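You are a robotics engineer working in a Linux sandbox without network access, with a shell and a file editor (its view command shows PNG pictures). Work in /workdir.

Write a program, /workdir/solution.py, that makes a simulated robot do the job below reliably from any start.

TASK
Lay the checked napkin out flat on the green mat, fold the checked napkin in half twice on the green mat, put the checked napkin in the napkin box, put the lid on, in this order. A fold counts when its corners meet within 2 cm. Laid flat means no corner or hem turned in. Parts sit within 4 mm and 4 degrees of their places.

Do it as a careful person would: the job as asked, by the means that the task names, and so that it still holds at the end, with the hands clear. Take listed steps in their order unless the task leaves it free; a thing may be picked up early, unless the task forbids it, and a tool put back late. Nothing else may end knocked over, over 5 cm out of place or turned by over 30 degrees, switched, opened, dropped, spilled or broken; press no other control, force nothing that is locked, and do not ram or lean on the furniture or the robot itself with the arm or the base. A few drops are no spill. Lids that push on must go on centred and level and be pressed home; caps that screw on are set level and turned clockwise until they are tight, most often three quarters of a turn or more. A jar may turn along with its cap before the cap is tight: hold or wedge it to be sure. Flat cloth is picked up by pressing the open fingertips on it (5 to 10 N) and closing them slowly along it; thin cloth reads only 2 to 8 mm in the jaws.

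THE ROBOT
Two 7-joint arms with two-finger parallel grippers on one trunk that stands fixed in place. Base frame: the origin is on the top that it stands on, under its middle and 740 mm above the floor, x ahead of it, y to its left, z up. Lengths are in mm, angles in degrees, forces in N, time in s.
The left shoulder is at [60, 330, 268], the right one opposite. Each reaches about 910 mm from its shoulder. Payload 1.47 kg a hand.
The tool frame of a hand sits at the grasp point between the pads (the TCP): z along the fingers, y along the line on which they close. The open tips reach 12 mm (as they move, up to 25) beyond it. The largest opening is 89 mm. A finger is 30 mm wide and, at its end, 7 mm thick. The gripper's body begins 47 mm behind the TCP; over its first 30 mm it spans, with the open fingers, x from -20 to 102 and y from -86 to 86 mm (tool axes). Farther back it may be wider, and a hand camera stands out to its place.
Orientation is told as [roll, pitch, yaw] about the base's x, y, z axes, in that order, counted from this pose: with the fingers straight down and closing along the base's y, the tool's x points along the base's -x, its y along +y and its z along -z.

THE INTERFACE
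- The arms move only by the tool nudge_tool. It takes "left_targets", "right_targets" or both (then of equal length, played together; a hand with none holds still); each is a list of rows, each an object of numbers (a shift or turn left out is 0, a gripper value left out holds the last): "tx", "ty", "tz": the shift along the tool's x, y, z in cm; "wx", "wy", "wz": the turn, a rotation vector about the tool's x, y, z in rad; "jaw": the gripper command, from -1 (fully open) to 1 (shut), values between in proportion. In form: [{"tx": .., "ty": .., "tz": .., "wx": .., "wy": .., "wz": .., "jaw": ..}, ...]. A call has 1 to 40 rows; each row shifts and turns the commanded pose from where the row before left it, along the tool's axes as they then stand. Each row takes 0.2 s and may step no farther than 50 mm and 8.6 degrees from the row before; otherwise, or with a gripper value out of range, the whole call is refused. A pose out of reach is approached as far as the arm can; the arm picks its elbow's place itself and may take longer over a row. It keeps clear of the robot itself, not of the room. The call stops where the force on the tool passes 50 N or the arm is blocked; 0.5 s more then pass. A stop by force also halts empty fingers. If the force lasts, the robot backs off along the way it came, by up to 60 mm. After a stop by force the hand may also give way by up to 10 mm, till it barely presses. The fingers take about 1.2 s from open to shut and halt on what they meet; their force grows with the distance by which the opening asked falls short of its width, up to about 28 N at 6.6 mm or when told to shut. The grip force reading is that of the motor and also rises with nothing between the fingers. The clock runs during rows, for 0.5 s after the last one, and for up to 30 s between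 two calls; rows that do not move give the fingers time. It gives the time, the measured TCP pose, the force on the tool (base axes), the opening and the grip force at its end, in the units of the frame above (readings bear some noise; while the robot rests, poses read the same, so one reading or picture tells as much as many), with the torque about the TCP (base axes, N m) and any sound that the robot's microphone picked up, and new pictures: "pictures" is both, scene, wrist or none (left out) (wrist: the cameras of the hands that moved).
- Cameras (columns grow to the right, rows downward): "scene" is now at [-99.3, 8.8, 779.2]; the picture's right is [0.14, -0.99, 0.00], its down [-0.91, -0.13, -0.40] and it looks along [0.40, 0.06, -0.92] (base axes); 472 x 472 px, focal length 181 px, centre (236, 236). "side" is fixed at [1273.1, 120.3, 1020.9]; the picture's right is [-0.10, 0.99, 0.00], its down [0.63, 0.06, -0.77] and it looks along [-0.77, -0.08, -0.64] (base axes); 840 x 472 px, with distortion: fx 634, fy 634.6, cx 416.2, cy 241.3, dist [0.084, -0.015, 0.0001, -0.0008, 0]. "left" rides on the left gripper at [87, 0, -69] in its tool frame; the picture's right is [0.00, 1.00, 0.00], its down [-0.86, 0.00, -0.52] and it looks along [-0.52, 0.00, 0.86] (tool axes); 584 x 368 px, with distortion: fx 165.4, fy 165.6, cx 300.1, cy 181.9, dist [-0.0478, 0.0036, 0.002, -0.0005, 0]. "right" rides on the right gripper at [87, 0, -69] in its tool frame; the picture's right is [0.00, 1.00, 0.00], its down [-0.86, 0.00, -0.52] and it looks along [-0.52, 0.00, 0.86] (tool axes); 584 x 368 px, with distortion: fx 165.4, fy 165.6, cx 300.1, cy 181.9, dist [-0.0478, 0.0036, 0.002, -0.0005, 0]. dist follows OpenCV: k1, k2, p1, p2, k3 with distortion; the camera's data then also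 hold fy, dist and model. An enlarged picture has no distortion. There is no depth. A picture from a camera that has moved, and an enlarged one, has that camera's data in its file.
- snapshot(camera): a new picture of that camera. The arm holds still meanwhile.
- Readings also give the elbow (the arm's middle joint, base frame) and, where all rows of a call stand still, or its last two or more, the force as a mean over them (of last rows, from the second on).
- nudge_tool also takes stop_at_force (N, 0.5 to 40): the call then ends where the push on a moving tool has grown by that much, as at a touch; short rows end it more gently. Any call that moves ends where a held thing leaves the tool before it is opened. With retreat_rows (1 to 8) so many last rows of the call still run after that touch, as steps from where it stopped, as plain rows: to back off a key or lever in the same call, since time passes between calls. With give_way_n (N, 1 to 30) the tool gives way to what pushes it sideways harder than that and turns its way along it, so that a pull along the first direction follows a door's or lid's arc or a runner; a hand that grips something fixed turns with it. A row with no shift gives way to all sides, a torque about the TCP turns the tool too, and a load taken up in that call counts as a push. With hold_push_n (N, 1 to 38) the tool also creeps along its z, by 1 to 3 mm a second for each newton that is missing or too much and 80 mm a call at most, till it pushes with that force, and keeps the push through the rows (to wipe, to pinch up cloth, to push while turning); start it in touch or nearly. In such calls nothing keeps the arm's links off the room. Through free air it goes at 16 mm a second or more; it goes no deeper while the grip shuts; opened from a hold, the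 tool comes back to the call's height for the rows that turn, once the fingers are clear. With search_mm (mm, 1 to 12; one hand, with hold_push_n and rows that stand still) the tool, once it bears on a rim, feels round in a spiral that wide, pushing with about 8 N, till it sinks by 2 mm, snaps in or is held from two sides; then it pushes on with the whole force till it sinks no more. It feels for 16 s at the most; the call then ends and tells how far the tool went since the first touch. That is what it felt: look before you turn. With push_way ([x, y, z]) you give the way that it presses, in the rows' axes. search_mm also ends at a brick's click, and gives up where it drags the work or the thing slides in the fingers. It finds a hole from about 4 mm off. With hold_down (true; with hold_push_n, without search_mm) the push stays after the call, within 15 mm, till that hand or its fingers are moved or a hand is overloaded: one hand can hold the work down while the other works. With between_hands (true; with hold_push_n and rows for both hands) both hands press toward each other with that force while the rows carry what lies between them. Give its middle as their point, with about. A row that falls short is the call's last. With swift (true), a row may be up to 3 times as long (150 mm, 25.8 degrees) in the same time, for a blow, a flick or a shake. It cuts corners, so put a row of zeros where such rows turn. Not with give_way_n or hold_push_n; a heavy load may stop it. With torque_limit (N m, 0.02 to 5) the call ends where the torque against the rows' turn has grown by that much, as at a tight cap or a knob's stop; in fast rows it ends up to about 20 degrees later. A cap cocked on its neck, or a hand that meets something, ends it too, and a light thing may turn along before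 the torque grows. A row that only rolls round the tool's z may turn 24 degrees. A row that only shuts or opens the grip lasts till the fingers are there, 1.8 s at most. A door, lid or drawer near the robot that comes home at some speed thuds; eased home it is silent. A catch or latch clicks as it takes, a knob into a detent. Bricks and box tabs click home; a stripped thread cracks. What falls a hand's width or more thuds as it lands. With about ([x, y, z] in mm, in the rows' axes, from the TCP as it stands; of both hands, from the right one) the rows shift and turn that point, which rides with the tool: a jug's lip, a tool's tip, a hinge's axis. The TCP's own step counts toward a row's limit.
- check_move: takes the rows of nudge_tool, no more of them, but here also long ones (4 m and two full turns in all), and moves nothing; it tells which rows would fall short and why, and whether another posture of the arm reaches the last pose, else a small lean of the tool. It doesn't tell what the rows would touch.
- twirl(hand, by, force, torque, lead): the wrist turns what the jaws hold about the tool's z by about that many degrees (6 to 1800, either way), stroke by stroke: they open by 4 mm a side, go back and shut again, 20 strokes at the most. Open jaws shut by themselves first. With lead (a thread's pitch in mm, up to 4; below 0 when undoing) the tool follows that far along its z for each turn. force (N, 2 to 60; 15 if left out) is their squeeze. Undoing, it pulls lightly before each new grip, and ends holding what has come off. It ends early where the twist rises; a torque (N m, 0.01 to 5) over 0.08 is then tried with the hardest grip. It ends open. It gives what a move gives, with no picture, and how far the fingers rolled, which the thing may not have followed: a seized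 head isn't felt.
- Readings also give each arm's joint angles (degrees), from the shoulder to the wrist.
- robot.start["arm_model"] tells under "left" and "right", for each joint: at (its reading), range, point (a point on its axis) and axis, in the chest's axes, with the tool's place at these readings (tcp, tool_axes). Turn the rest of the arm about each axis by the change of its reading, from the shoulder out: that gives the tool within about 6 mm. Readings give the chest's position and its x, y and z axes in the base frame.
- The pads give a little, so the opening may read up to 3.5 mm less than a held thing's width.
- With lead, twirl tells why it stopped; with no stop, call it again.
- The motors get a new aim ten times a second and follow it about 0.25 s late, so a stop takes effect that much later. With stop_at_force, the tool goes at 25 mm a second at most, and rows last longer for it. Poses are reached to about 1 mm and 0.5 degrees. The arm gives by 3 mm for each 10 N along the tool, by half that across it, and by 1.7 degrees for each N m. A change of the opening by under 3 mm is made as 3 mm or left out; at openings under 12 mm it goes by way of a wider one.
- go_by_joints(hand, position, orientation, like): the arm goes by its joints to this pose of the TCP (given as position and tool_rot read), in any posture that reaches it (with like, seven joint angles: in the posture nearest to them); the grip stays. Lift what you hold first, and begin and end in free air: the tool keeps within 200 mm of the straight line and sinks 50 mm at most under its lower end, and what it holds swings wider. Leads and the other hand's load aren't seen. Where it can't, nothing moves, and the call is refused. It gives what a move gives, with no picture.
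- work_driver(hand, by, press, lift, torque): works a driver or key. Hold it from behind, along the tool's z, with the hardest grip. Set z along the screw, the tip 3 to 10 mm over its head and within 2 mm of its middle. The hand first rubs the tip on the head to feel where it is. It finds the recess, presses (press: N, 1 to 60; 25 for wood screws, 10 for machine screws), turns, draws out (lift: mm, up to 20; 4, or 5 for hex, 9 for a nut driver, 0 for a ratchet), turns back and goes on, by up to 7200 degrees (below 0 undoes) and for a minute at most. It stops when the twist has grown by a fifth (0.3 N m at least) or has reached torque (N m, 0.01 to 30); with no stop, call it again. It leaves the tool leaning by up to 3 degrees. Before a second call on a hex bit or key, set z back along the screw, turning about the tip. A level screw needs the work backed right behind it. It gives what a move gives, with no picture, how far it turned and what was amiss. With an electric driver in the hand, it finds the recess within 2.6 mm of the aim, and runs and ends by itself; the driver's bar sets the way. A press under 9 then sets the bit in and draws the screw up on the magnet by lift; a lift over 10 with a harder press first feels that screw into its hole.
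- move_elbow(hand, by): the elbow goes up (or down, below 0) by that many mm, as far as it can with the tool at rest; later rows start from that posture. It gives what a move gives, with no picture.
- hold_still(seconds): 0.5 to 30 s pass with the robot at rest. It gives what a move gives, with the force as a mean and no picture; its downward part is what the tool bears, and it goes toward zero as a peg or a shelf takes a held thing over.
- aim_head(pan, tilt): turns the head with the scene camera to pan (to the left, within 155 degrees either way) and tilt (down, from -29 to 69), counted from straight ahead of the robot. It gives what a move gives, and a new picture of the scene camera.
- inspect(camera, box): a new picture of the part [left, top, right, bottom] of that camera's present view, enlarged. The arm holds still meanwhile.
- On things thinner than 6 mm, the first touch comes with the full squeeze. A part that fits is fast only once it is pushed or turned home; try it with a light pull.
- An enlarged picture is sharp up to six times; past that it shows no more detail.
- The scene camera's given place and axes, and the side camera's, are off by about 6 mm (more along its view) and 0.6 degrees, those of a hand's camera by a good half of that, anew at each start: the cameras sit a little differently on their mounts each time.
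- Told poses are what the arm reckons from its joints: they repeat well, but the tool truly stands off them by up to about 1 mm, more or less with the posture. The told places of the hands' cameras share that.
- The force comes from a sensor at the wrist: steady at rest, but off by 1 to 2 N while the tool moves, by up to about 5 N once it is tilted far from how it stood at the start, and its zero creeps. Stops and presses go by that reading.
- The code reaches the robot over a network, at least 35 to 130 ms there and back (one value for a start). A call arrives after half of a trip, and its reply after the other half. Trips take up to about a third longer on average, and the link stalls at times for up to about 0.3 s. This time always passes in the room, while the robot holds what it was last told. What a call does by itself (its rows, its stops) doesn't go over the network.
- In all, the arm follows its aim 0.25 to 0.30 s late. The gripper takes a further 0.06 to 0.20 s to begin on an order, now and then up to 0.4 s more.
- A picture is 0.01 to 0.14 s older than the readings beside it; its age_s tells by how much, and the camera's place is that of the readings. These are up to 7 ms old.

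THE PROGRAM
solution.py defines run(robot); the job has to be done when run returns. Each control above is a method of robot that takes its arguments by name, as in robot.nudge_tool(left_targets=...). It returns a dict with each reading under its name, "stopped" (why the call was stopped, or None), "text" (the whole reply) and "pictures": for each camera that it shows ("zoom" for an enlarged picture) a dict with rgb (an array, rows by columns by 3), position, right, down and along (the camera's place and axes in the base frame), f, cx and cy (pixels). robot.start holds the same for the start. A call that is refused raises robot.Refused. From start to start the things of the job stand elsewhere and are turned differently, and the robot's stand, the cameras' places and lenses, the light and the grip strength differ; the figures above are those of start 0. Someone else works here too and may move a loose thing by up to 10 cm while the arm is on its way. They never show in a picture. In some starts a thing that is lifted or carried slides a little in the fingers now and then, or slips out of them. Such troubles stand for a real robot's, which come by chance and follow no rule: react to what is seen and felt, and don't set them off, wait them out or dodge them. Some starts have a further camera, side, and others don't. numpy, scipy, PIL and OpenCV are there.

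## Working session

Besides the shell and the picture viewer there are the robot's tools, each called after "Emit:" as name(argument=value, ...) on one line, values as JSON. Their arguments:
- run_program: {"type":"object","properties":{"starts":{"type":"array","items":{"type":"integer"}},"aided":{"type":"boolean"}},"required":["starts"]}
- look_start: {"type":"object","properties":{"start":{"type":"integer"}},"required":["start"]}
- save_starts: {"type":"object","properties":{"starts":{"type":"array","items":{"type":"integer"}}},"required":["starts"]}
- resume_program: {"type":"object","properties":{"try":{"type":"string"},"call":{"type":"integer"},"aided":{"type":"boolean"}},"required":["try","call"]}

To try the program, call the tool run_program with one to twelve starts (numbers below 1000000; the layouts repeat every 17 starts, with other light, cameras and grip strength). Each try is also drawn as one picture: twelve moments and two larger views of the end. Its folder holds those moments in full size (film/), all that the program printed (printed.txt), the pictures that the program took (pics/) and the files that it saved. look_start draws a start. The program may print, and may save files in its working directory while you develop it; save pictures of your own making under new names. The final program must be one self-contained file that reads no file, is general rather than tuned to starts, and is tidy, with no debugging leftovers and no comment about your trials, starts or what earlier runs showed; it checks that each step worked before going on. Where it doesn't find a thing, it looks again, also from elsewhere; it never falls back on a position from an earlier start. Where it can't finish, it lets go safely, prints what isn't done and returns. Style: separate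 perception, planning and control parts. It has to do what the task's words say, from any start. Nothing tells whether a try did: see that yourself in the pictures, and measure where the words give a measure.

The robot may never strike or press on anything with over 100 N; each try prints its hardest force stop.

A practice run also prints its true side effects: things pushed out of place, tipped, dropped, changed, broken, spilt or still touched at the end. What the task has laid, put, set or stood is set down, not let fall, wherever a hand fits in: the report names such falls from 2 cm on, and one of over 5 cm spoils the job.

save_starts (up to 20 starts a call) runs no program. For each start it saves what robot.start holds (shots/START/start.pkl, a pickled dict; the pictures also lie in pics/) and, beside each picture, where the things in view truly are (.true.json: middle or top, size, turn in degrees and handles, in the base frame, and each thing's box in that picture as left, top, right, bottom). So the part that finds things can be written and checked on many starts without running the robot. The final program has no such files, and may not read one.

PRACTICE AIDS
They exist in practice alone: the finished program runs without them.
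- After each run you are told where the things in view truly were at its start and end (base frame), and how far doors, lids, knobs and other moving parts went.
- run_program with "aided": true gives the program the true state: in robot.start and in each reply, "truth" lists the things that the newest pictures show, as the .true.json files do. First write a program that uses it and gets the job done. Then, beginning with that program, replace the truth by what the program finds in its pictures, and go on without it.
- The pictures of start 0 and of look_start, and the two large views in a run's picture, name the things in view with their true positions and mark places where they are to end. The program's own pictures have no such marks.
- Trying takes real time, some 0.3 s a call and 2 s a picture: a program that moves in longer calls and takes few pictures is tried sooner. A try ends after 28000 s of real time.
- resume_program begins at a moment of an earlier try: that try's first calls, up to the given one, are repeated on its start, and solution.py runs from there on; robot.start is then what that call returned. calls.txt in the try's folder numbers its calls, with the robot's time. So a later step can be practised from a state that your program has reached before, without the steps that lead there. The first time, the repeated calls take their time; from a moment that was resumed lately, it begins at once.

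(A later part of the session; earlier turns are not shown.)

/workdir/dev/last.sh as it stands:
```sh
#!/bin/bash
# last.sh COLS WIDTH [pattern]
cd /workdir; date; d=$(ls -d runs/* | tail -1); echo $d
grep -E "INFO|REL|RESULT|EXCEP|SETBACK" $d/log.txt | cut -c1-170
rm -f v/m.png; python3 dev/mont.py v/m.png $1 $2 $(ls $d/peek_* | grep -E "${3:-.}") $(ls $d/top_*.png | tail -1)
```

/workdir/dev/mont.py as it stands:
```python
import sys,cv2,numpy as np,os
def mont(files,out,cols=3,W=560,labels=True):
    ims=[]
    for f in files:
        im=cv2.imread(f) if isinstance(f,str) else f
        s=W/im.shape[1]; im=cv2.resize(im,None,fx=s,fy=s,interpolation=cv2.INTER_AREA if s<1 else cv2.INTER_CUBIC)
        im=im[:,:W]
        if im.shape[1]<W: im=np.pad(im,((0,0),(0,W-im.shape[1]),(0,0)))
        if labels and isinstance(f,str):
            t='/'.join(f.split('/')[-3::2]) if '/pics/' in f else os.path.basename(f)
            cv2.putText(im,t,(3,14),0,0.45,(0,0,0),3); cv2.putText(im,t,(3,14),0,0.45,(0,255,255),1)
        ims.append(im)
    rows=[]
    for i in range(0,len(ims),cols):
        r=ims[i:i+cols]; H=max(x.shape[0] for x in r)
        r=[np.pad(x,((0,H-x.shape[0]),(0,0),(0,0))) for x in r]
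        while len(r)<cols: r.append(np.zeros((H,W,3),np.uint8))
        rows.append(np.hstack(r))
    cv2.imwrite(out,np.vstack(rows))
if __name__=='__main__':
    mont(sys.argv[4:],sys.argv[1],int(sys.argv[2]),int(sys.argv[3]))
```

```bash
cd /workdir && dev/last.sh 4 420 "wide|close|tent|scooped|drag"
```

```text
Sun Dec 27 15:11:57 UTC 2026
runs/076_start8
  NOTE INFO variant op=72,back=28,pack=1
  NOTE REL before [[-156, 73, 1], [-155, 75, 1], [159, 79, 4], [160, 80, 3]]
  NOTE INFO creased 6.3 2.7
  NOTE INFO openings 34.9 34.9 8.7 7.3
  NOTE INFO openings 8.0 2.7 9.7 7.0
  NOTE REL pinched [[-102, 79, 1], [-101, 82, 1], [98, 91, 4], [109, 92, 3]]
  NOTE REL hang [[283, 75, 37], [287, 77, 36], [299, 86, 37], [296, 79, 22]]
  NOTE REL landed [[144, 83, 3], [154, 74, 1], [155, 89, 4], [169, 85, 3]]
  NOTE REL end [[143, 79, 3], [152, 72, 1], [153, 87, 4], [166, 84, 3]]
  NOTE RESULT [12, 13, 13, 16, 18, 24] top 22.0
  NOTE INFO is_folded False
  NOTE INFO slack -3.0
  NOTE REL before [[115, 80, 3], [124, 72, 1], [138, 85, 3], [125, 88, 4]]
  NOTE INFO scoop [('left', 4.0, 4.3)]
  NOTE REL end [[-3, 73, 14], [-2, 64, 26], [-6, 74, 43], [-7, 77, 14]]
  NOTE RESULT [6, 15, 19, 20, 29, 29] top 53.0
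```

View /workdir/v/m.png

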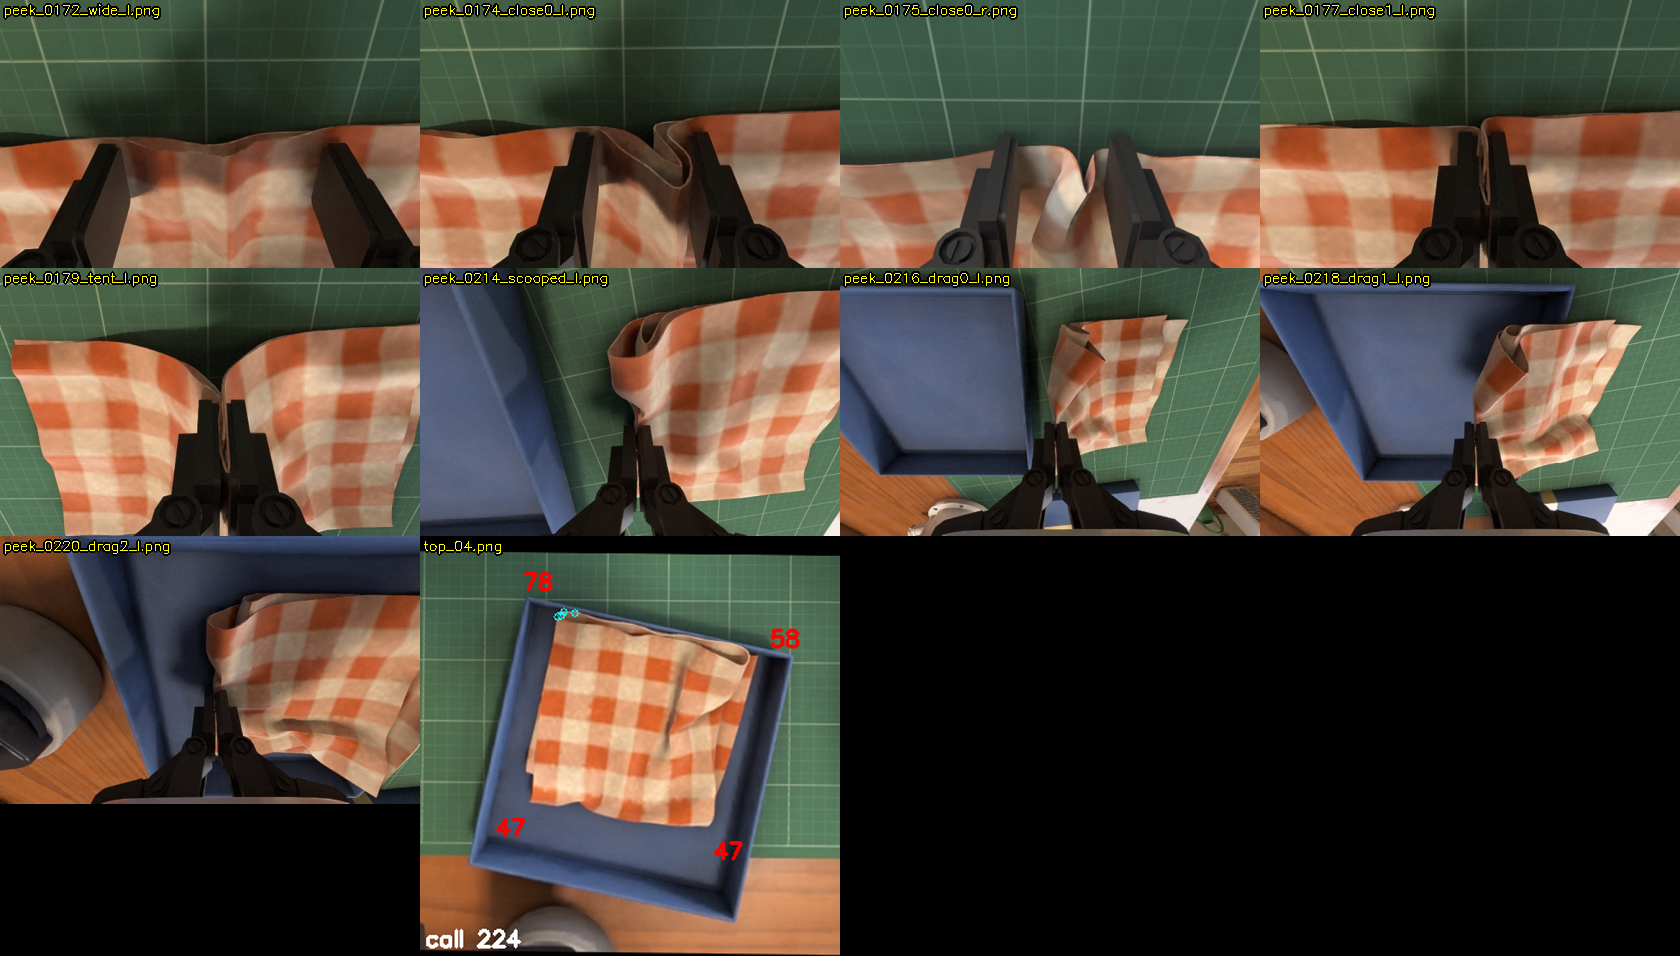

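```bash
cd /workdir && wc -l src/*.py && cat dev/x52.py && cat dev/x47.py
```

```text
  108 src/a_base.py
  491 src/b_see.py
  663 src/c_plan.py
  232 src/d_control.py
  443 src/e_job.py
 1937 total

def variant():
    L=open('/workdir/dev/variants.txt').read().split(); open('/workdir/dev/variants.txt','w').write(' '.join(L[1:])); DEV.note('INFO variant',L[0])
    return {k:float(v) for k,v in (p.split('=') for p in L[0].split(','))}
_if=is_folded
def is_folded(c,n): DEV.note('INFO is_folded',_if(c,n)); return True
def spread(n):
    C=np.array(DEV.truth['checked napkin']['own_corners'],float); D=np.linalg.norm(C[:,None]-C,axis=-1); return np.sort(D[np.triu_indices(4,1)])[1 if n==1 else 5]
BOXP=(200,130,400,270)
def fold2(job,cloth,toward,V):
    a=job.arms
    lay=job.approach(second_folds(cloth,toward,job.mat,job.blocks)); g=lay.grasp; M,P=g.yaws
    DEV.corners(job,lay,'before')
    op=V['op']; F=V.get('F',8); r=finger_reach(op)-TIP; o0=V.get('o0',28)
    a.move([lifted(g.start,14),lifted(g.start,2.5)],o0); a.press(g.start,5); a.wait(HANDS,opening=0,hold_push_n=5,may_stop=True); a.wait(HANDS,2)
    DEV.note('INFO creased',a.opening(M),a.opening(P))
    if V.get('back'): a.wait(HANDS,3,V['back'])
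    else: a.move([lifted(g.start,4)]); a.wait(HANDS,2,20)
    a.move([lifted(g.start,8),lifted(g.start,8),lifted(g.start,8),lifted(g.start,r+2.5)],[None,op,op,op]); a.press(g.start,F)
    DEV.shot(a,P,'wide',BOXP)
    for k,(o1,o2) in enumerate(((op,op/2),(op/2,0))):
        os=[float(o) for o in np.linspace(o1,o2,int(V.get('n',7)))[1:]]
        a.move([a.stance(HANDS)]*(len(os)+2),os+[os[-1]]*2,hold_push_n=F,may_stop=True)
        DEV.shot(a,P,f'close{k}',BOXP)
        if k==0: DEV.shot(a,M,f'close{k}',BOXP)
        DEV.note('INFO openings',a.opening(M),a.opening(P),a.push(M),a.push(P))
    a.move([lifted(g.start,45)],step=12); DEV.shot(a,P,'tent',BOXP)
    lay=replace(lay,profile=[(r,h+(160-op/2-134)) for r,h in lay.profile[:3]]+[(-45-op/2,30),(-4-op/2,9)])
    DEV.corners(job,lay,'pinched')
    cloth=job.hang_and_lay(lay)
    DEV.corners(job,lay,'end'); DEV.stage(job,'folded twice',lay.course); is_folded(cloth,2)
    return cloth,lay.course
def pack1(job,cloth,toward,V):
    a=job.arms
    def middle_hold(cloth):
        hold=min(edge_holds(cloth,V.get('bite',BITE)),key=lambda e:e.inward@toward); return replace(hold,places=[np.mean(hold.places,0)])
    hold=middle_hold(cloth); box=job.blocks['box']
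    goal=replace(box,centre=hold.places[0]-(hold.depth+26+101)*hold.inward,yaw=box.yaw+wrap(heading(hold.inward)-box.yaw,90))
    job.clutter=[outer_square(cloth)]
    job.carry('box','left',[replace(goal,yaw=goal.yaw+t) for t in (0,90,-90)],cloth); job.clutter=[]
    hold=middle_hold(job.survey()); box=job.blocks['box']; H=V.get('H',75)
    course=way(heading(-hold.inward)+wrap(box.yaw-heading(-hold.inward),90))
    profile=[(-50,H-10),(-30,H),(10,H),(60,H-10),(100,50),(125,32),(145,16)]
    lays=[Lay(g,wrap(heading(-course)-heading(hold.inward)),course,box.centre-BOX_INSIDE/2*course,profile) for g in grasps_for(hold)]
    lay=max(lays,key=lambda l:slack(l.stances())); DEV.note('INFO slack',slack(lay.stances())); (h,)=lay.grasp.yaws
    a.travel(lifted(lay.grasp.start,FREE_HEIGHT-TIP),hold.depth+10)
    DEV.corners(job,lay,'before'); a.scoop(lay.grasp); DEV.shot(a,h,'scooped',(150,70,450,290))
    st=lay.stances()
    for k,part in enumerate((st[:2],st[2:4],st[4:])):
        a.move(part,step=14,may_stop=True); DEV.shot(a,h,f'drag{k}',(110,50,490,310))
    a.let_fall_outward([h],-course)
    view=job.view_from('right',survey_pose(np.maximum(box.centre,[260,-999]),300))
    cloth=find_packed_cloth(job.eyes.close_up('right',replace(box,side=box.side+50).vertices(),view),box)
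    DEV.show(cloth); DEV.corners(job,lay,'end')
def experiment(robot):
    V=variant(); job=Job(robot); DEV.restore(job,'039_start8'); job.clutter=[]
    cloth=job.survey()
    cloth,toward=fold2(job,cloth,job.extra,V)
    if V.get('pack') and spread(2)<32: pack1(job,cloth,toward,V)

MAXCLOCK=340
_if=is_folded
def spread(n):
    C=np.array(DEV.truth['checked napkin']['own_corners'],float); D=np.linalg.norm(C[:,None]-C,axis=-1); return np.sort(D[np.triu_indices(4,1)])[1 if n==1 else 5]
def is_folded(cloth,times):
    DEV.note('INFO is_folded',_if(cloth,times)); return True
def experiment(robot):
    job=Job(robot); job.clear_mat()
    try: cloth=job.lay_flat()
    except GiveUp:
        cloth=job.survey()
        if cloth.share<0.88: return
    DEV.stage(job,'flat')
    cloth,toward=job.fold_once(cloth); cloth,toward=job.fold_again(cloth,toward)
    if spread(2)>70: return
    job.pack(cloth,toward)
```

```bash
cd /workdir && cat src/e_job.py
```

```text
# ======================================================================================
# The job
# ======================================================================================

OWN_HAND = {'box': 'left', 'lid': 'right'}
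STEPS = ('lay the napkin flat', 'fold it in half', 'fold it in half again', 'put it in the box', 'put the lid on')
HEAD_TURNS = ((0, 58), (25, 55), (-25, 55), (0, 40))


class Job:
    def __init__(self, robot):
        self.arms = Arms(robot)
        self.eyes = Eyes(self.arms)
        self.mat = None
        self.blocks = {}
        self.homes = {}
        self.clutter = []
        self.history = []
        self.done = 0

    # ----- looking --------------------------------------------------------------------

    def search(self, find):
        """What a finder makes of the head camera's pictures, tried with the head turned several ways."""
        self.arms.travel({})
        for pan, tilt in HEAD_TURNS:
            found = find(self.eyes.turn_head(pan, tilt))
            if found is not None:
                return found
        found = find(self.view_from('right', survey_pose(np.array([420., -60.]))))
        if found is None:
            raise GiveUp('something that the job needs is not to be seen')
        return found

    def view_from(self, hand, pose):
        self.arms.travel({hand: pose})
        return self.eyes.snapshot(hand)

    def picture_of(self, block, hand, view):
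        return self.eyes.close_up(hand, replace(block, side=block.side + 50).vertices(), view).picture

    def locate(self, name, hand, yaw=None):
        """Measures the box or the lid from straight above, following it if it has been moved."""
        for attempt in range(5):
            block = self.blocks[name]
            view = self.view_from(hand, hover_pose(hand, block.centre, 230, yaw))
            rough = find_blocks(view).get(name)
            fitted = rough and fit_block([self.picture_of(rough, hand, view)], rough, self.eyes.mounts[hand])
            if fitted:
                found = fitted[0]
            else:
                found = rough or self.search(lambda seen: find_blocks(seen).get(name))
            self.blocks[name] = replace(found, yaw=block.yaw + wrap(found.yaw - block.yaw, 90))
            DEV.note('locate', name, bool(fitted), self.blocks[name])
            if fitted and length(found.centre - block.centre) < 40:
                return self.blocks[name]
        raise Setback(f'the {name} could not be measured')

    def calibrate(self, name):
        """Finds how a hand's camera sits on its mount, from views of a block at several turns and heights."""
        hand = OWN_HAND[name]
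        for attempt in range(3):
            block = self.locate(name, hand)
            middle = easy_yaw(hand, block.centre)
            poses = [hover_pose(hand, block.centre + shift, z, middle + turn) for shift, z, turn in
                     (((50, 0), 340, 75), ((0, 0), 190, 75), ((0, 0), 190, -75), ((-40, 0), 340, -75))]
            pictures = [self.picture_of(block, hand, self.view_from(hand, pose)) for pose in poses]
            fitted = fit_block(pictures, replace(block, side=(BOX if name == 'box' else LID).side),
                               self.eyes.mounts[hand], calibrate=True, reaches=(12, 6, 3, 3))
            DEV.note('calibrate', name, fitted)
            if fitted and length(fitted[0].centre - block.centre) < 12:
                self.blocks[name], self.eyes.mounts[hand] = fitted
                return

    def survey(self):
        """Looks at the napkin from above, once nothing else is in the way; beside the mat if it is not on it."""
        for shift in ((0, 0), (-30, -120), (-30, 100)):
            pose = survey_pose(work_centre(self.mat) + shift)
            view = self.view_from('right', pose)
            for name, block in intruders(find_blocks(view), self.blocks, self.mat).items():
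                DEV.note('MOVED', name, block)
                self.blocks[name] = block
                self.park(name)
                view = self.view_from('right', pose)
            cloth = self.cloth_within('right', self.mat.low - 30, self.mat.high + 30, view)
            if cloth:
                return cloth
        box = self.blocks['box'].centre
        view = self.view_from('left', hover_pose('left', box - [60, 80], 370))
        cloth = self.cloth_within('left', np.array([150, box[1] - 330]), box + 250, view)
        if not cloth:
            raise GiveUp('the napkin is not to be seen')
        return cloth

    def cloth_within(self, hand, low, high, view=None, least=0.1):
        rim = at_height(list(itertools.product(*zip(low, high))), 0)
        cloth = find_cloth(self.eyes.close_up(hand, rim, view), self.mat, window=(low, high))
        DEV.show(cloth) if cloth else None
        return cloth if cloth and cloth.share > least else None

    # ----- box and lid ----------------------------------------------------------------

    def take(self, name, hand, grip):
        opening = 26 if name == 'box' else 72
        self.arms.travel({hand: raised(grip)}, opening)
        self.arms.move([{hand: shifted(grip, z=32 if name == 'box' else 20)}])
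        self.arms.move([{hand: grip}], step=5, stop_at_force=8)
        self.arms.wait([hand], opening=0)
        if not self.arms.holds(hand) or (self.arms.opening(hand) > 30) != (name == 'lid'):
            raise Setback(f'the grip on the {name} failed')

    def release(self, hand):
        self.arms.wait([hand], opening=min(self.arms.opening(hand) + 24, WIDE_OPEN), may_stop=True)
        self.arms.move([{hand: raised(self.arms.aim[hand])}], step=25, may_stop=True)

    def set_down(self, hand):
        """Lowers the box or the lid, if a hand still holds it, until it stands, and lets go."""
        self.arms.wait([hand], 3, may_stop=True)
        pose = self.arms.aim[hand]
        if self.arms.holds(hand) and self.arms.squeezes(hand):
            self.arms.move([{hand: pose_at(pose, 38, pose[3])}], step=3, may_stop=True, stop_at_force=3)
        self.release(hand)

    def way_to(self, name, hand, goal, cloth=None):
        """The poses of a hand that carries the box or the lid to a goal; None if there are none."""
        others = [block.corners() for other, block in self.blocks.items() if other != name]
        route = plan_route(self.blocks[name], goal, others + self.clutter, self.mat)
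        return route and plan_carry(name, self.blocks[name], route, hand, cloth)

    def carry(self, name, hand, goals, cloth=None):
        """Brings the box or the lid, just clear of the table, to the first goal within reach, and sees it there."""
        goal = next((goal for goal in goals if self.way_to(name, hand, goal, cloth)), None)
        if goal is None:
            raise GiveUp(f'there is no place for the {name}')
        for attempt in range(6):
            try:
                block = self.locate(name, hand)
                if length(block.centre - goal.centre) < 12 and abs(block.yaw - goal.yaw) < 5:
                    return
                poses = self.way_to(name, hand, goal, cloth)
                if not poses:
                    raise GiveUp(f'there is no way to carry the {name}')
                self.take(name, hand, poses[0])
                self.homes.setdefault(name, block)
                try:
                    self.arms.move([{hand: shifted(pose, z=8)} for pose in poses], step=30)
                    self.arms.move([{hand: poses[-1]}], step=3, may_stop=True, stop_at_force=3)
                finally:
                    self.blocks[name] = carried(block, poses[0], self.arms.aim[hand])
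                self.release(hand)
            except Setback as setback:
                DEV.note('SETBACK', setback)
                self.set_down(hand)
        raise GiveUp(f'the {name} could not be moved')

    def park(self, name, cloth=None):
        """Puts the box or the lid on a free place beside the work."""
        self.carry(name, OWN_HAND[name], parking_places(name, self.blocks[name], self.mat, self.clutter), cloth)

    def clear_mat(self):
        self.mat = self.search(find_mat)
        for name in OWN_HAND:
            self.blocks[name] = self.search(lambda view: find_blocks(view).get(name))
        for name in OWN_HAND:
            self.calibrate(name)
        overview = self.view_from('right', survey_pose(work_centre(self.mat)))
        self.mat = find_mat(overview) or self.mat
        DEV.note('mat', self.mat)
        for name, hand in OWN_HAND.items():
            around = self.view_from(hand, hover_pose(hand, self.blocks[name].centre, 340))
            self.clutter += find_clutter(around, self.mat, self.blocks[name])
            DEV.note('clutter', [c.tolist() for c in self.clutter])
            self.park(name, find_cloth(overview, self.mat))

    # ----- laying flat ----------------------------------------------------------------

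    def let_go(self):
        """Lowers whatever cloth the hands still hold onto the mat, opens them and lifts them clear."""
        arms, anyway = self.arms, dict(may_stop=True, guarded=False)
        holding = [hand for hand in HANDS if arms.opening(hand) < 12 and arms.holds(hand) and arms.aim[hand][2] > 45]
        empty = [hand for hand in HANDS if hand not in holding]
        if empty:
            arms.wait(empty, 2, max(30, *map(arms.opening, empty)), **anyway)
            arms.move([{hand: raised(arms.aim[hand]) for hand in empty}], **anyway)
        if holding:
            if empty:
                arms.move(plan_travel(arms.aim, {**arms.aim, empty[0]: REST[empty[0]]}), **anyway)
            middle = np.mean([arms.aim[hand][:2] for hand in holding], 0)
            shift = np.clip(middle, work_centre(self.mat) - 70, work_centre(self.mat) + 70) - middle
            over = arms.stance(holding, shift)
            arms.move([over, {hand: pose_at(pose, TIP + 12, pose[3]) for hand, pose in over.items()}], step=25, **anyway)
            arms.wait(holding, 2, 30, **anyway)
            arms.move([{hand: raised(arms.aim[hand]) for hand in holding}], **anyway)

    def approach(self, lays, opening=None):
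        """Brings the hands over the grasp of the first of the lays that the robot can carry out."""
        for lay in itertools.islice(lays, 12):
            start = lay.grasp.start
            try:
                self.arms.travel(lifted(start, FREE_HEIGHT - TIP), opening or PINCH_OPENINGS[lay.hold.kind])
            except Setback as setback:
                DEV.note('SETBACK approach', setback)
                continue
            if self.arms.reaches([start] + lay.lift() + lay.stances()):
                DEV.plan(lay)
                return lay
        raise Setback('the napkin is out of reach')

    def lay_out(self, lay):
        """Lifts the napkin by a hold, draws it taut between the hands and trails it out on the mat."""
        arms, hands = self.arms, lay.grasp.yaws
        arms.pinch(lay.grasp.start, lay.hold.kind)
        arms.move(lay.lift())
        gap = arms.stretch(lay.hold.width - 2 * INSET + 14) if len(hands) == 2 else arms.wait(hands, 3)
        DEV.note('gap', lay.grasp.gap, '->', gap)
        arms.move(lay.stances(gap), step=32)
        if lay.hold.kind == 'hem':
            arms.let_fall_outward(hands, -lay.course)
        else:
            arms.move([arms.stance(hands)] * 3 + [arms.stance(hands, z=40)], PINCH_OPENINGS[lay.hold.kind], step=15)
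        self.history.append(lay)

    def lay_flat(self):
        """Unfolds the napkin until it lies flat on the mat, and gives it as it then lies."""
        touches = setbacks = 0
        for attempt in range(30):
            try:
                cloth = self.survey()
                DEV.stage(self, 'unfold')
                if is_spread(cloth):
                    DEV.note('spread', unevenness(cloth))
                    for grasp in plan_ironing(cloth, self.history[-1] if self.history else None):
                        self.arms.iron(grasp)
                    cloth = self.survey()
                flaw = unevenness(cloth)
                if flaw <= max(touches - 2, 0) and self.mat.margin(outer_square(cloth)) > 0:
                    return cloth
                touches += flaw < 30
                holds = unfolding_holds(cloth, self.blocks, self.history)
                self.lay_out(self.approach(plan_unfolding(holds[setbacks % len(holds):], self.mat)))
                setbacks = 0
            except Setback as setback:
                DEV.note('SETBACK', setback)
                setbacks += 1
                self.let_go()
        raise GiveUp('the napkin would not lie flat')

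    # ----- folding --------------------------------------------------------------------

    def hang_and_lay(self, lay):
        """Lifts the napkin until both halves hang, trails it onto the mat and looks at it."""
        self.arms.move(lay.lift(), step=25)
        self.arms.wait(HANDS, 3)
        DEV.corners(self, lay, 'hang')
        self.arms.move(lay.stances(), step=24)
        DEV.corners(self, lay, 'landed')
        self.arms.let_fall_outward(HANDS, -lay.course)
        return self.survey()

    def fold_once(self, cloth):
        """Gives the folded napkin and the way from its hems to its crease."""
        lay = self.approach(first_folds(cloth, self.mat, self.blocks))
        DEV.corners(self, lay, 'before')
        self.arms.pinch(lay.grasp.start, 'middle')
        DEV.corners(self, lay, 'pinched')
        cloth = self.hang_and_lay(lay)
        DEV.corners(self, lay, 'end')
        DEV.stage(self, 'folded once', lay.course)
        if not is_folded(cloth, 1):
            raise Setback('the first fold is askew')
        return cloth, lay.course

    def raise_ridge(self, grasp):
        """Takes both layers of the folded napkin as a ridge, and gives the grasp as it then stands.

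        A pinch takes only the top layer, but at the crease the other one is tied to it. Towing the
        napkin from there makes both stand up at the far end too, between the other hand's fingers.
        """
        arms, (leader, at_crease), (follower, at_hems) = self.arms, *grasp.start.items()
        tow = TOW * unit(at_crease[:2] - at_hems[:2])
        arms.pinch({leader: at_crease}, 'middle')
        for height in (17, 12):
            arms.move([{leader: shifted(at_crease, z=45)}], step=15)
            arms.regrip(leader, shifted(at_crease, z=height), 34)
            if arms.opening(leader) > 1.85 and not arms.wedged(leader):
                break
        arms.wait([follower], opening=40)
        arms.move([{leader: shifted(at_crease, z=38), follower: shifted(at_hems, z=20)}], step=20)
        arms.move([arms.stance(HANDS, tow)], step=10)
        DEV.shot(arms, follower, 'ridge')
        for aside, height in ((0, 17), (7, 13), (-7, 13)):
            arms.regrip(follower, shifted(at_hems, tow + aside * grasp.hold.inward, height), 40)
            if arms.opening(follower) > 2.05 and not arms.wedged(follower):
                break
        if not arms.holds(follower):
            raise Setback('the fingers are empty')
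        arms.regrip(leader, shifted(at_crease, tow, height), 26)
        return grasp.moved(tow)

    def fold_again(self, cloth, toward_crease):
        lay = self.approach(second_folds(cloth, toward_crease, self.mat, self.blocks))
        DEV.corners(self, lay, 'before')
        lay = replace(lay, grasp=self.raise_ridge(lay.grasp))
        DEV.corners(self, lay, 'pinched')
        cloth = self.hang_and_lay(lay)
        DEV.corners(self, lay, 'end')
        DEV.stage(self, 'folded twice', lay.course)
        if not is_folded(cloth, 2):
            raise Setback('the second fold is askew')
        return cloth, lay.course

    # ----- packing --------------------------------------------------------------------

    def follow_box(self, lay):
        """Looks at the box past the hanging napkin, and gives the lay anew if the box has been moved."""
        for attempt in range(3):
            views = [self.eyes.snapshot(hand) for hand in HANDS]
            seen = [block for block in (find_blocks(view).get('box') for view in views) if block]
            DEV.note('box seen', seen, self.blocks['box'])
            if not seen or min(length(block.centre - self.blocks['box'].centre) for block in seen) < 12:
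                return lay
            self.blocks['box'] = seen[0]
            lay = next(plan_packing([lay.grasp], seen[0]), None)
            if lay is None:
                break
            self.arms.move(lay.stances()[:1], step=25)
        raise Setback('the box has been moved out of reach')

    def pack(self, cloth, toward_crease):
        """Sets the box beside the folded napkin and lays the napkin into it with both hands."""
        hold = crease_hold(cloth, toward_crease)
        self.carry('box', 'left', packing_places(cloth, hold, self.blocks['box'], self.mat), cloth)
        hold = crease_hold(self.survey(), toward_crease)
        lay = self.approach(plan_packing(grasps_for(hold), self.blocks['box']), BITE + 10)
        DEV.corners(self, lay, 'before')
        self.arms.scoop(lay.grasp)
        DEV.corners(self, lay, 'pinched')
        self.arms.move(lay.lift(), step=30)
        lay = self.follow_box(lay)
        DEV.corners(self, lay, 'hang')
        self.arms.move(lay.stances()[:-3], step=18)
        self.arms.move(lay.stances()[-3:], step=10, stop_at_force=8)
        DEV.corners(self, lay, 'landed')
        self.arms.let_fall_outward(HANDS, -lay.course)
        box = self.locate('box', 'left')
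        view = self.view_from('left', survey_pose(box.centre, 300))
        cloth = find_packed_cloth(self.eyes.close_up('left', replace(box, side=box.side + 50).vertices(), view), box)
        DEV.stage(self, 'packed', lay.course)
        DEV.show(cloth) if cloth else None
        DEV.corners(self, lay, 'end')
        if not (cloth and lies_in_box(cloth, box) and is_folded(cloth, 2)):
            raise Setback('the napkin does not lie folded in the box')

    def fold_and_pack(self):
        for attempt in range(4):
            try:
                if self.done == 3:
                    self.park('box')
                self.done = 0
                cloth = self.lay_flat()
                self.done, self.history = 1, []
                cloth, toward_crease = self.fold_once(cloth)
                self.done = 2
                cloth, toward_crease = self.fold_again(cloth, toward_crease)
                self.done = 3
                self.pack(cloth, toward_crease)
                self.done = 4
                return
            except Setback as setback:
                DEV.note('SETBACK round', setback)
                self.let_go()
        raise GiveUp('the napkin would not stay as it was laid')

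    # ----- closing the box ------------------------------------------------------------

    def lid_in_hand(self, hand, lid, grip):
        """Measures where the lid hangs in the fingers."""
        pose = self.arms.measured(hand)
        rise = pose[2] - grip[2]
        expected = replace(carried(lid, grip, pose), foot=rise, top=LID.top + rise)
        fitted = fit_block([self.eyes.snapshot(hand).picture], expected, self.eyes.mounts[hand], reaches=(14, 6, 3))
        DEV.note('in hand', expected.centre, expected.yaw, fitted and (fitted[0].centre, fitted[0].yaw))
        return fitted[0] if fitted else expected

    def put_lid_on(self, hand):
        """Tells whether the lid went home; if it did not, it is put back on the table."""
        arms, box, lid = self.arms, self.locate('box', hand), self.locate('lid', hand)
        plan = plan_capping(lid, box, hand)
        if plan is None:
            raise Setback('the lid is out of reach')
        grip, seat = plan
        self.take('lid', hand, grip)
        route = [{hand: shifted(riding_pose(grip, lid, place), z=z)} for place, z in plan_lid_route(lid, seat, box, self.clutter, self.mat)]
        try:
            arms.move(route + route[-1:], step=25)
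        finally:
            self.blocks['lid'] = carried(lid, grip, arms.aim[hand])
        over = riding_pose(arms.measured(hand), self.lid_in_hand(hand, lid, grip), seat)
        arms.move([{hand: over}])
        arms.move([{hand: pose_at(over, grip[2] + 15, over[3])}], step=3, may_stop=True, stop_at_force=6)
        for force in (8, 18):
            arms.wait([hand], 5, hold_push_n=force)
            DEV.note('skirt', arms.measured(hand)[2] - grip[2])
        seated = arms.measured(hand)[2] - grip[2] < 25
        if not seated:
            arms.move([{hand: over}] + route[::-1], step=25)
            arms.move([{hand: grip}], step=3, may_stop=True, stop_at_force=3)
            self.blocks['lid'] = lid
        self.release(hand)
        return seated

    def close_box(self):
        """Brings the box back to where it stood and puts the lid on, handing the lid over if need be."""
        self.carry('box', 'left', [self.homes.get('box', self.blocks['box'])])
        DEV.stage(self, 'box home')
        for attempt in range(7):
            hand = next((h for h in HANDS[::-1] if plan_capping(self.blocks['lid'], self.blocks['box'], h)), None)
            try:
                if hand is None:
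                    self.carry('lid', 'right', relay_places(self.blocks['lid'], self.blocks['box'], self.mat))
                elif self.put_lid_on(hand):
                    self.done = 5
                    return
            except Setback as setback:
                DEV.note('SETBACK lid', setback)
                self.set_down(hand or 'right')
        raise GiveUp('the lid would not go on')


def run(robot):
    job = Job(robot)
    try:
        job.clear_mat()
        job.fold_and_pack()
        job.close_box()
        job.arms.travel({})
    except (Setback, GiveUp) as reason:
        DEV.note('TROUBLE', reason)
        job.let_go()
        if job.done < len(STEPS):
            print(f'Not done: {", ".join(STEPS[job.done:])}; {reason}.')
```

```bash
cd /workdir && cat src/a_base.py src/d_control.py
```

```text
"""Lays a napkin out flat, folds it twice, puts it in its box and puts the lid on.

The file has five parts: geometry, perception, planning, control and the job itself.
Lengths are in mm, angles in degrees, forces in N; places are in the robot's base frame.
"""
import itertools
from dataclasses import dataclass, field, replace

import cv2
import numpy as np
from scipy.optimize import least_squares
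from scipy.spatial.transform import Rotation

HANDS = ('left', 'right')
SHOULDER = {'left': np.array([60., 330.]), 'right': np.array([60., -330.])}
UP = np.array([0., 0., 1.])


class Setback(Exception):
    """A step did not work out; it may be tried again after a new look."""


class GiveUp(Exception):
    """The job cannot be finished."""


# ======================================================================================
# Geometry
# ======================================================================================

def length(v):
    return float(np.linalg.norm(v))


def unit(v):
    return np.asarray(v, float) / max(length(v), 1e-9)


def heading(v):
    return float(np.degrees(np.arctan2(v[1], v[0])))


def way(angle):
    return np.array([np.cos(np.radians(angle)), np.sin(np.radians(angle))])


def left_of(v):
    return np.array([-v[1], v[0]])


def wrap(angle, period=360):
    return (angle + period / 2) % period - period / 2


def turned(v, angle):
    c, s = way(angle)
    return np.asarray(v) @ np.array([[c, s], [-s, c]])


def normal_toward(along, toward):
    """The unit normal of a direction, on the side that `toward` points to."""
    normal = left_of(unit(along))
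    return normal if normal @ toward >= 0 else -normal


def at_height(xy, z):
    xy = np.asarray(xy, float)
    return np.concatenate([xy, np.full(xy.shape[:-1] + (1,), float(z))], -1)


def distance_to_segment(points, a, b):
    share = np.clip((points - a) @ (b - a) / max((b - a) @ (b - a), 1e-9), 0, 1)
    return np.linalg.norm(points - a - np.multiply.outer(share, b - a), axis=-1)


def fit_line(points):
    """A point on the line through the points, its way from first to last, and the scatter."""
    middle = points.mean(0)
    along = np.linalg.svd(points - middle, full_matrices=False)[2][0]
    along = along if along @ (points[-1] - points[0]) >= 0 else -along
    return middle, along, float(np.std((points - middle) @ left_of(along)))


def crossing(point_a, way_a, point_b, way_b):
    steps = np.linalg.lstsq(np.stack([way_a, -way_b], 1), point_b - point_a, rcond=None)[0]
    return point_a + steps[0] * way_a


def gap_between(a, b):
    """How far two convex polygons are apart at least; below zero where they overlap."""
    normals = [left_of(unit(q - p)) for shape in (a, b) for p, q in zip(shape, np.roll(shape, 1, 0))]
    return max(max((a @ n).min() - (b @ n).max(), (b @ n).min() - (a @ n).max()) for n in normals)


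@dataclass
class Block:
    """An upright square block: the box, or the lid without its bow."""
    centre: np.ndarray
    yaw: float
    side: float
    top: float
    foot: float = 0.

    def corners(self):
        return self.centre + np.array([way(self.yaw + 45 + 90 * k) for k in range(4)]) * self.side / 2 ** .5

    def vertices(self):
        return np.vstack([at_height(self.corners(), self.foot), at_height(self.corners(), self.top)])


# ======================================================================================
# Control
# ======================================================================================

WIDE_OPEN = 89.
PINCH_OPENINGS = {'hem': 26., 'loose': 32., 'tip': 30., 'heap': 44., 'middle': 30.}
COMPLIANCE = np.array([0.15, 0.15, 0.3])    # how far the arm gives for each newton


class Arms:
    """Moves the hands along stances and keeps track of their commanded poses."""

    def __init__(self, robot):
        self.robot = robot
        self.readings = dict(robot.start)
        self.aim = {hand: self.measured(hand) for hand in HANDS}

    def call(self, control, **arguments):
        try:
            reply = getattr(self.robot, control)(**arguments)
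        except self.robot.Refused as refusal:
            raise Setback(f'{control} was refused: {refusal}')
        self.readings.update(reply)
        return reply

    def measured(self, hand):
        turn = Rotation.from_euler('xyz', self.readings[f'{hand}_tool_rot'], degrees=True)
        axis = turn.apply(UP)
        lean = unit(np.cross(UP, axis)) * np.degrees(np.arccos(np.clip(axis[2], -1, 1)))
        yaw = (Rotation.from_rotvec(lean, degrees=True).inv() * turn).as_rotvec(degrees=True)[2]
        position = self.readings[f'{hand}_position']
        wound = self.readings[f'{hand}_joint angles'][6] * (1 if hand == 'left' else -1)
        expected = easy_yaw(hand, position) + wound
        return pose_at(position, position[2], expected + wrap(yaw - expected), lean)

    def opening(self, hand):
        return self.readings[f'{hand}_opening']

    def push(self, hand):
        return self.readings[f'{hand}_force'][2]

    def holds(self, hand):
        return self.opening(hand) > 0.5

    def squeezes(self, hand):
        return self.readings[f'{hand}_gripper_force'] > 10

    def stance(self, hands, xy=(0., 0.), z=0.):
        return {hand: shifted(self.aim[hand], xy, z) for hand in hands}

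    def rows(self, stances, openings, step, turn):
        """The stances, each with its opening, and as many between them as keep the steps and turns small."""
        rows, last = [], self.aim
        for stance, jaws in zip(stances, openings):
            change = {hand: pose - last[hand] for hand, pose in stance.items()}
            count = int(max(max(length(c[:3]) / step, length(c[3:]) / turn) for c in change.values())) + 1
            rows += [({hand: last[hand] + change[hand] * (k + 1) / count for hand in stance}, jaws)
                     for k in range(count)]
            last = stance
        return rows

    def targets(self, rows):
        """The rows as the robot takes them."""
        targets, last = {f'{hand}_targets': [] for hand in rows[0][0]}, self.aim
        for stance, jaws in rows:
            for hand, pose in stance.items():
                axes = tool_axes(last[hand])
                shift = axes.T @ (pose - last[hand])[:3] / 10
                turn = Rotation.from_matrix(axes.T @ tool_axes(pose)).as_rotvec()
                row = dict(zip(('tx', 'ty', 'tz', 'wx', 'wy', 'wz'), map(float, [*shift, *turn])))
                if jaws is not None:
                    row['jaw'] = float(np.clip(1 - 2 * jaws / WIDE_OPEN, -1, 1))
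                targets[f'{hand}_targets'].append(row)
            last = stance
        return targets

    def reaches(self, stances):
        """Whether the robot finds the stances within reach from where the hands are."""
        rows = self.rows(stances, [None] * len(stances), step=400, turn=90)
        return 'fall short' not in self.call('check_move', **self.targets(rows))['text']

    def move(self, stances, opening=None, step=40., may_stop=False, guarded=True, **options):
        """Moves through the stances; `opening` is one for all of them or a list. Tells whether it was stopped."""
        rows = self.rows(stances, opening if isinstance(opening, list) else [opening] * len(stances), step, 8.4)
        if guarded and min(pair_slack({**self.aim, **stance}) for stance, _ in rows) < min(pair_slack(self.aim), 0) - 12:
            raise Setback('the hands would come too close to each other')
        for first in range(0, len(rows), 40):
            stopped = self.send(rows[first:first + 40], options)
            if stopped and not may_stop:
                raise Setback(stopped)
            if stopped:
                return True
        return False

    def send(self, rows, options):
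        stopped = self.call('nudge_tool', **self.targets(rows), **options)['stopped']
        for hand, aim in rows[-1][0].items():
            pose = self.measured(hand)
            pose[:3] -= COMPLIANCE * self.readings[f'{hand}_force']
            error = pose - aim
            if 'hold_push_n' not in options and (length(error[:3]) > 15 or length(error[3:]) > 6):
                stopped = stopped or f'the {hand} hand fell short of its aim'
            self.aim[hand] = aim + error * (1 if stopped else np.array([1, 1, 1, 0.3, 0.3, 0.3]))
        return stopped

    def wait(self, hands, rows=1, opening=None, **options):
        self.move([self.stance(hands)] * rows, opening, **options)

    def travel(self, goal, opening=WIDE_OPEN):
        """Takes empty hands through free air; a hand with no goal goes out of the way."""
        goal = {**REST, **goal}
        stances = plan_travel(self.aim, goal)
        self.move(stances, [None] + [opening] * (len(stances) - 1), step=49)

    def press(self, stance, force):
        """Lets the fingers bear on the cloth, and tells how far each hand has gone from the stance's height."""
        for _ in range(4):
            self.wait(stance, 2, hold_push_n=force)
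            if all(self.push(hand) > 0.5 * force for hand in stance):
                break
        return {hand: self.aim[hand][2] - pose[2] for hand, pose in stance.items()}

    def pinch(self, stance, kind):
        """Presses the open fingers onto the cloth and shuts them; this takes the top layer alone."""
        opening = PINCH_OPENINGS[kind]
        for height in (18, 7) if kind == 'heap' else ():
            self.move([lifted(stance, 60), lifted(stance, height)], opening, step=20)
            self.wait(stance, opening=0)
            self.move([self.stance(stance, z=14)], may_stop=True)
            if all(map(self.holds, stance)):
                return
        for wider in (0, 8, 16):
            self.move([lifted(stance, 14), lifted(stance, 2.5)], opening + wider)
            self.press(stance, 5 + wider / 5)
            self.wait(stance, opening=0, hold_push_n=5 + wider / 5)
            self.move([self.stance(stance, z=14)], may_stop=True)
            stance = {hand: pose for hand, pose in stance.items() if not self.holds(hand)}
            if not stance:
                return
        raise Setback('the fingers are empty')

    def wedged(self, hand):
        """Whether a wad keeps the fingers from closing on the other layers."""
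        return self.opening(hand) > 5.5

    def regrip(self, hand, pose, opening):
        """Opens the fingers, takes them to another place on a ridge and shuts them there."""
        self.wait([hand], 3, opening)
        self.move([{hand: pose}], step=10)
        self.wait([hand], opening=0, may_stop=True)
        self.wait([hand], 2)
        DEV.note('INFO regrip', hand, self.opening(hand))

    def scoop(self, grasp):
        """Pins the cloth with the inner fingers while the outer ones push its edge up; this takes all layers.

        Where the edge wedges the fingers, the inner one draws the top layer back a little and they shut again.
        """
        def close(hands, steps):
            stances = [grasp.moved(drawn * grasp.hold.inward).pinning(max(opening, 4), SCOOP_LEAN)
                       for opening, drawn in steps]
            self.move([{hand: shifted(stance[hand], z=sink[hand]) for hand in hands} for stance in stances],
                      [float(opening) for opening, _ in steps])
            DEV.note('INFO scoop', [(hand, self.opening(hand), self.push(hand)) for hand in hands])
            return [hand for hand in hands if self.wedged(hand)]

        widest = grasp.hold.depth + 10
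        start = grasp.pinning(widest, SCOOP_LEAN)
        self.move([lifted(start, 40), lifted(start, 6)], widest, step=25)
        sink = self.press(start, 5)
        hands = close(start, [(opening, 0) for opening in [*np.repeat(np.arange(widest, 11, -5), 2), *[0] * 8]])
        for before, drawn in ((0, 7), (7, 13), (13, 4)):
            if hands:
                hands = close(hands, [(20, before)] * 3 + [(20, drawn)] * 2 + [(14, drawn)] * 2 + [(0, drawn)] * 7)
        self.move([self.stance(start, z=16)], may_stop=True)
        if not all(map(self.holds, start)):
            raise Setback('the fingers are empty')

    def stretch(self, widest):
        """Parts the hands until the cloth between them is taut, and tells how far apart they may be."""
        apart = self.aim['left'][:2] - self.aim['right'][:2]
        half = unit(apart) * max(widest - length(apart), 0) / 2
        self.move([{'left': shifted(self.aim['left'], half), 'right': shifted(self.aim['right'], -half)}],
                  step=3.5, may_stop=True, stop_at_force=2.5)
        if not all(map(self.holds, HANDS)):
            raise Setback('the cloth has slipped from the fingers')
        return length(self.aim['left'][:2] - self.aim['right'][:2]) - 6

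    def iron(self, grasp):
        """Pins the cloth with the inner fingers while the outer ones stroke it flat, out past its hem."""
        openings = [*np.linspace(12, STROKE, 11), STROKE]
        start, *_ = stances = [grasp.pinning(opening) for opening in openings]
        self.travel(lifted(start, FREE_HEIGHT - TIP), openings[0])
        self.move([lifted(start, 16), lifted(start, 2.5)])
        sink = self.press(start, 8)
        self.move([{hand: shifted(pose, z=sink[hand]) for hand, pose in stance.items()} for stance in stances], openings)
        self.move([self.stance(start, z=30)])

    def let_fall_outward(self, hands, inward):
        """Opens the hands by their outer fingers alone, so that the held edge falls outward, and rises."""
        openings = [12., 20., 28., 28.]
        self.move([self.stance(hands, -inward * o / 2) for o in openings] + [self.stance(hands, -36 * inward, 34)],
                  openings + [None], step=15)


class Eyes:
    """Takes pictures, and keeps what it has learnt about the mounts of the hands' cameras."""

    def __init__(self, arms):
        self.arms = arms
        self.mounts = {camera: np.zeros(6) for camera in (*HANDS, 'scene')}

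    def snapshot(self, camera):
        return View(self.arms.call('snapshot', camera=camera)['pictures'][camera], self.mounts[camera])

    def close_up(self, camera, points, view=None):
        """An enlarged view that shows the points, as far as the camera's present view has them."""
        view = view or self.snapshot(camera)
        pixels = view.project(points)
        pixels = pixels[np.isfinite(pixels).all(1)]
        size = view.picture['rgb'].shape[1::-1]
        low = np.clip(pixels.min(0, initial=1e4), 0, size)
        high = np.clip(pixels.max(0, initial=-1e4), 0, size)
        if min(high - low) < 12:
            return view
        reply = self.arms.call('inspect', camera=camera, box=[int(v) for v in (*low, *high)])
        return View(reply['pictures']['zoom'], self.mounts[camera])

    def turn_head(self, pan, tilt):
        return View(self.arms.call('aim_head', pan=pan, tilt=tilt)['pictures']['scene'])
```

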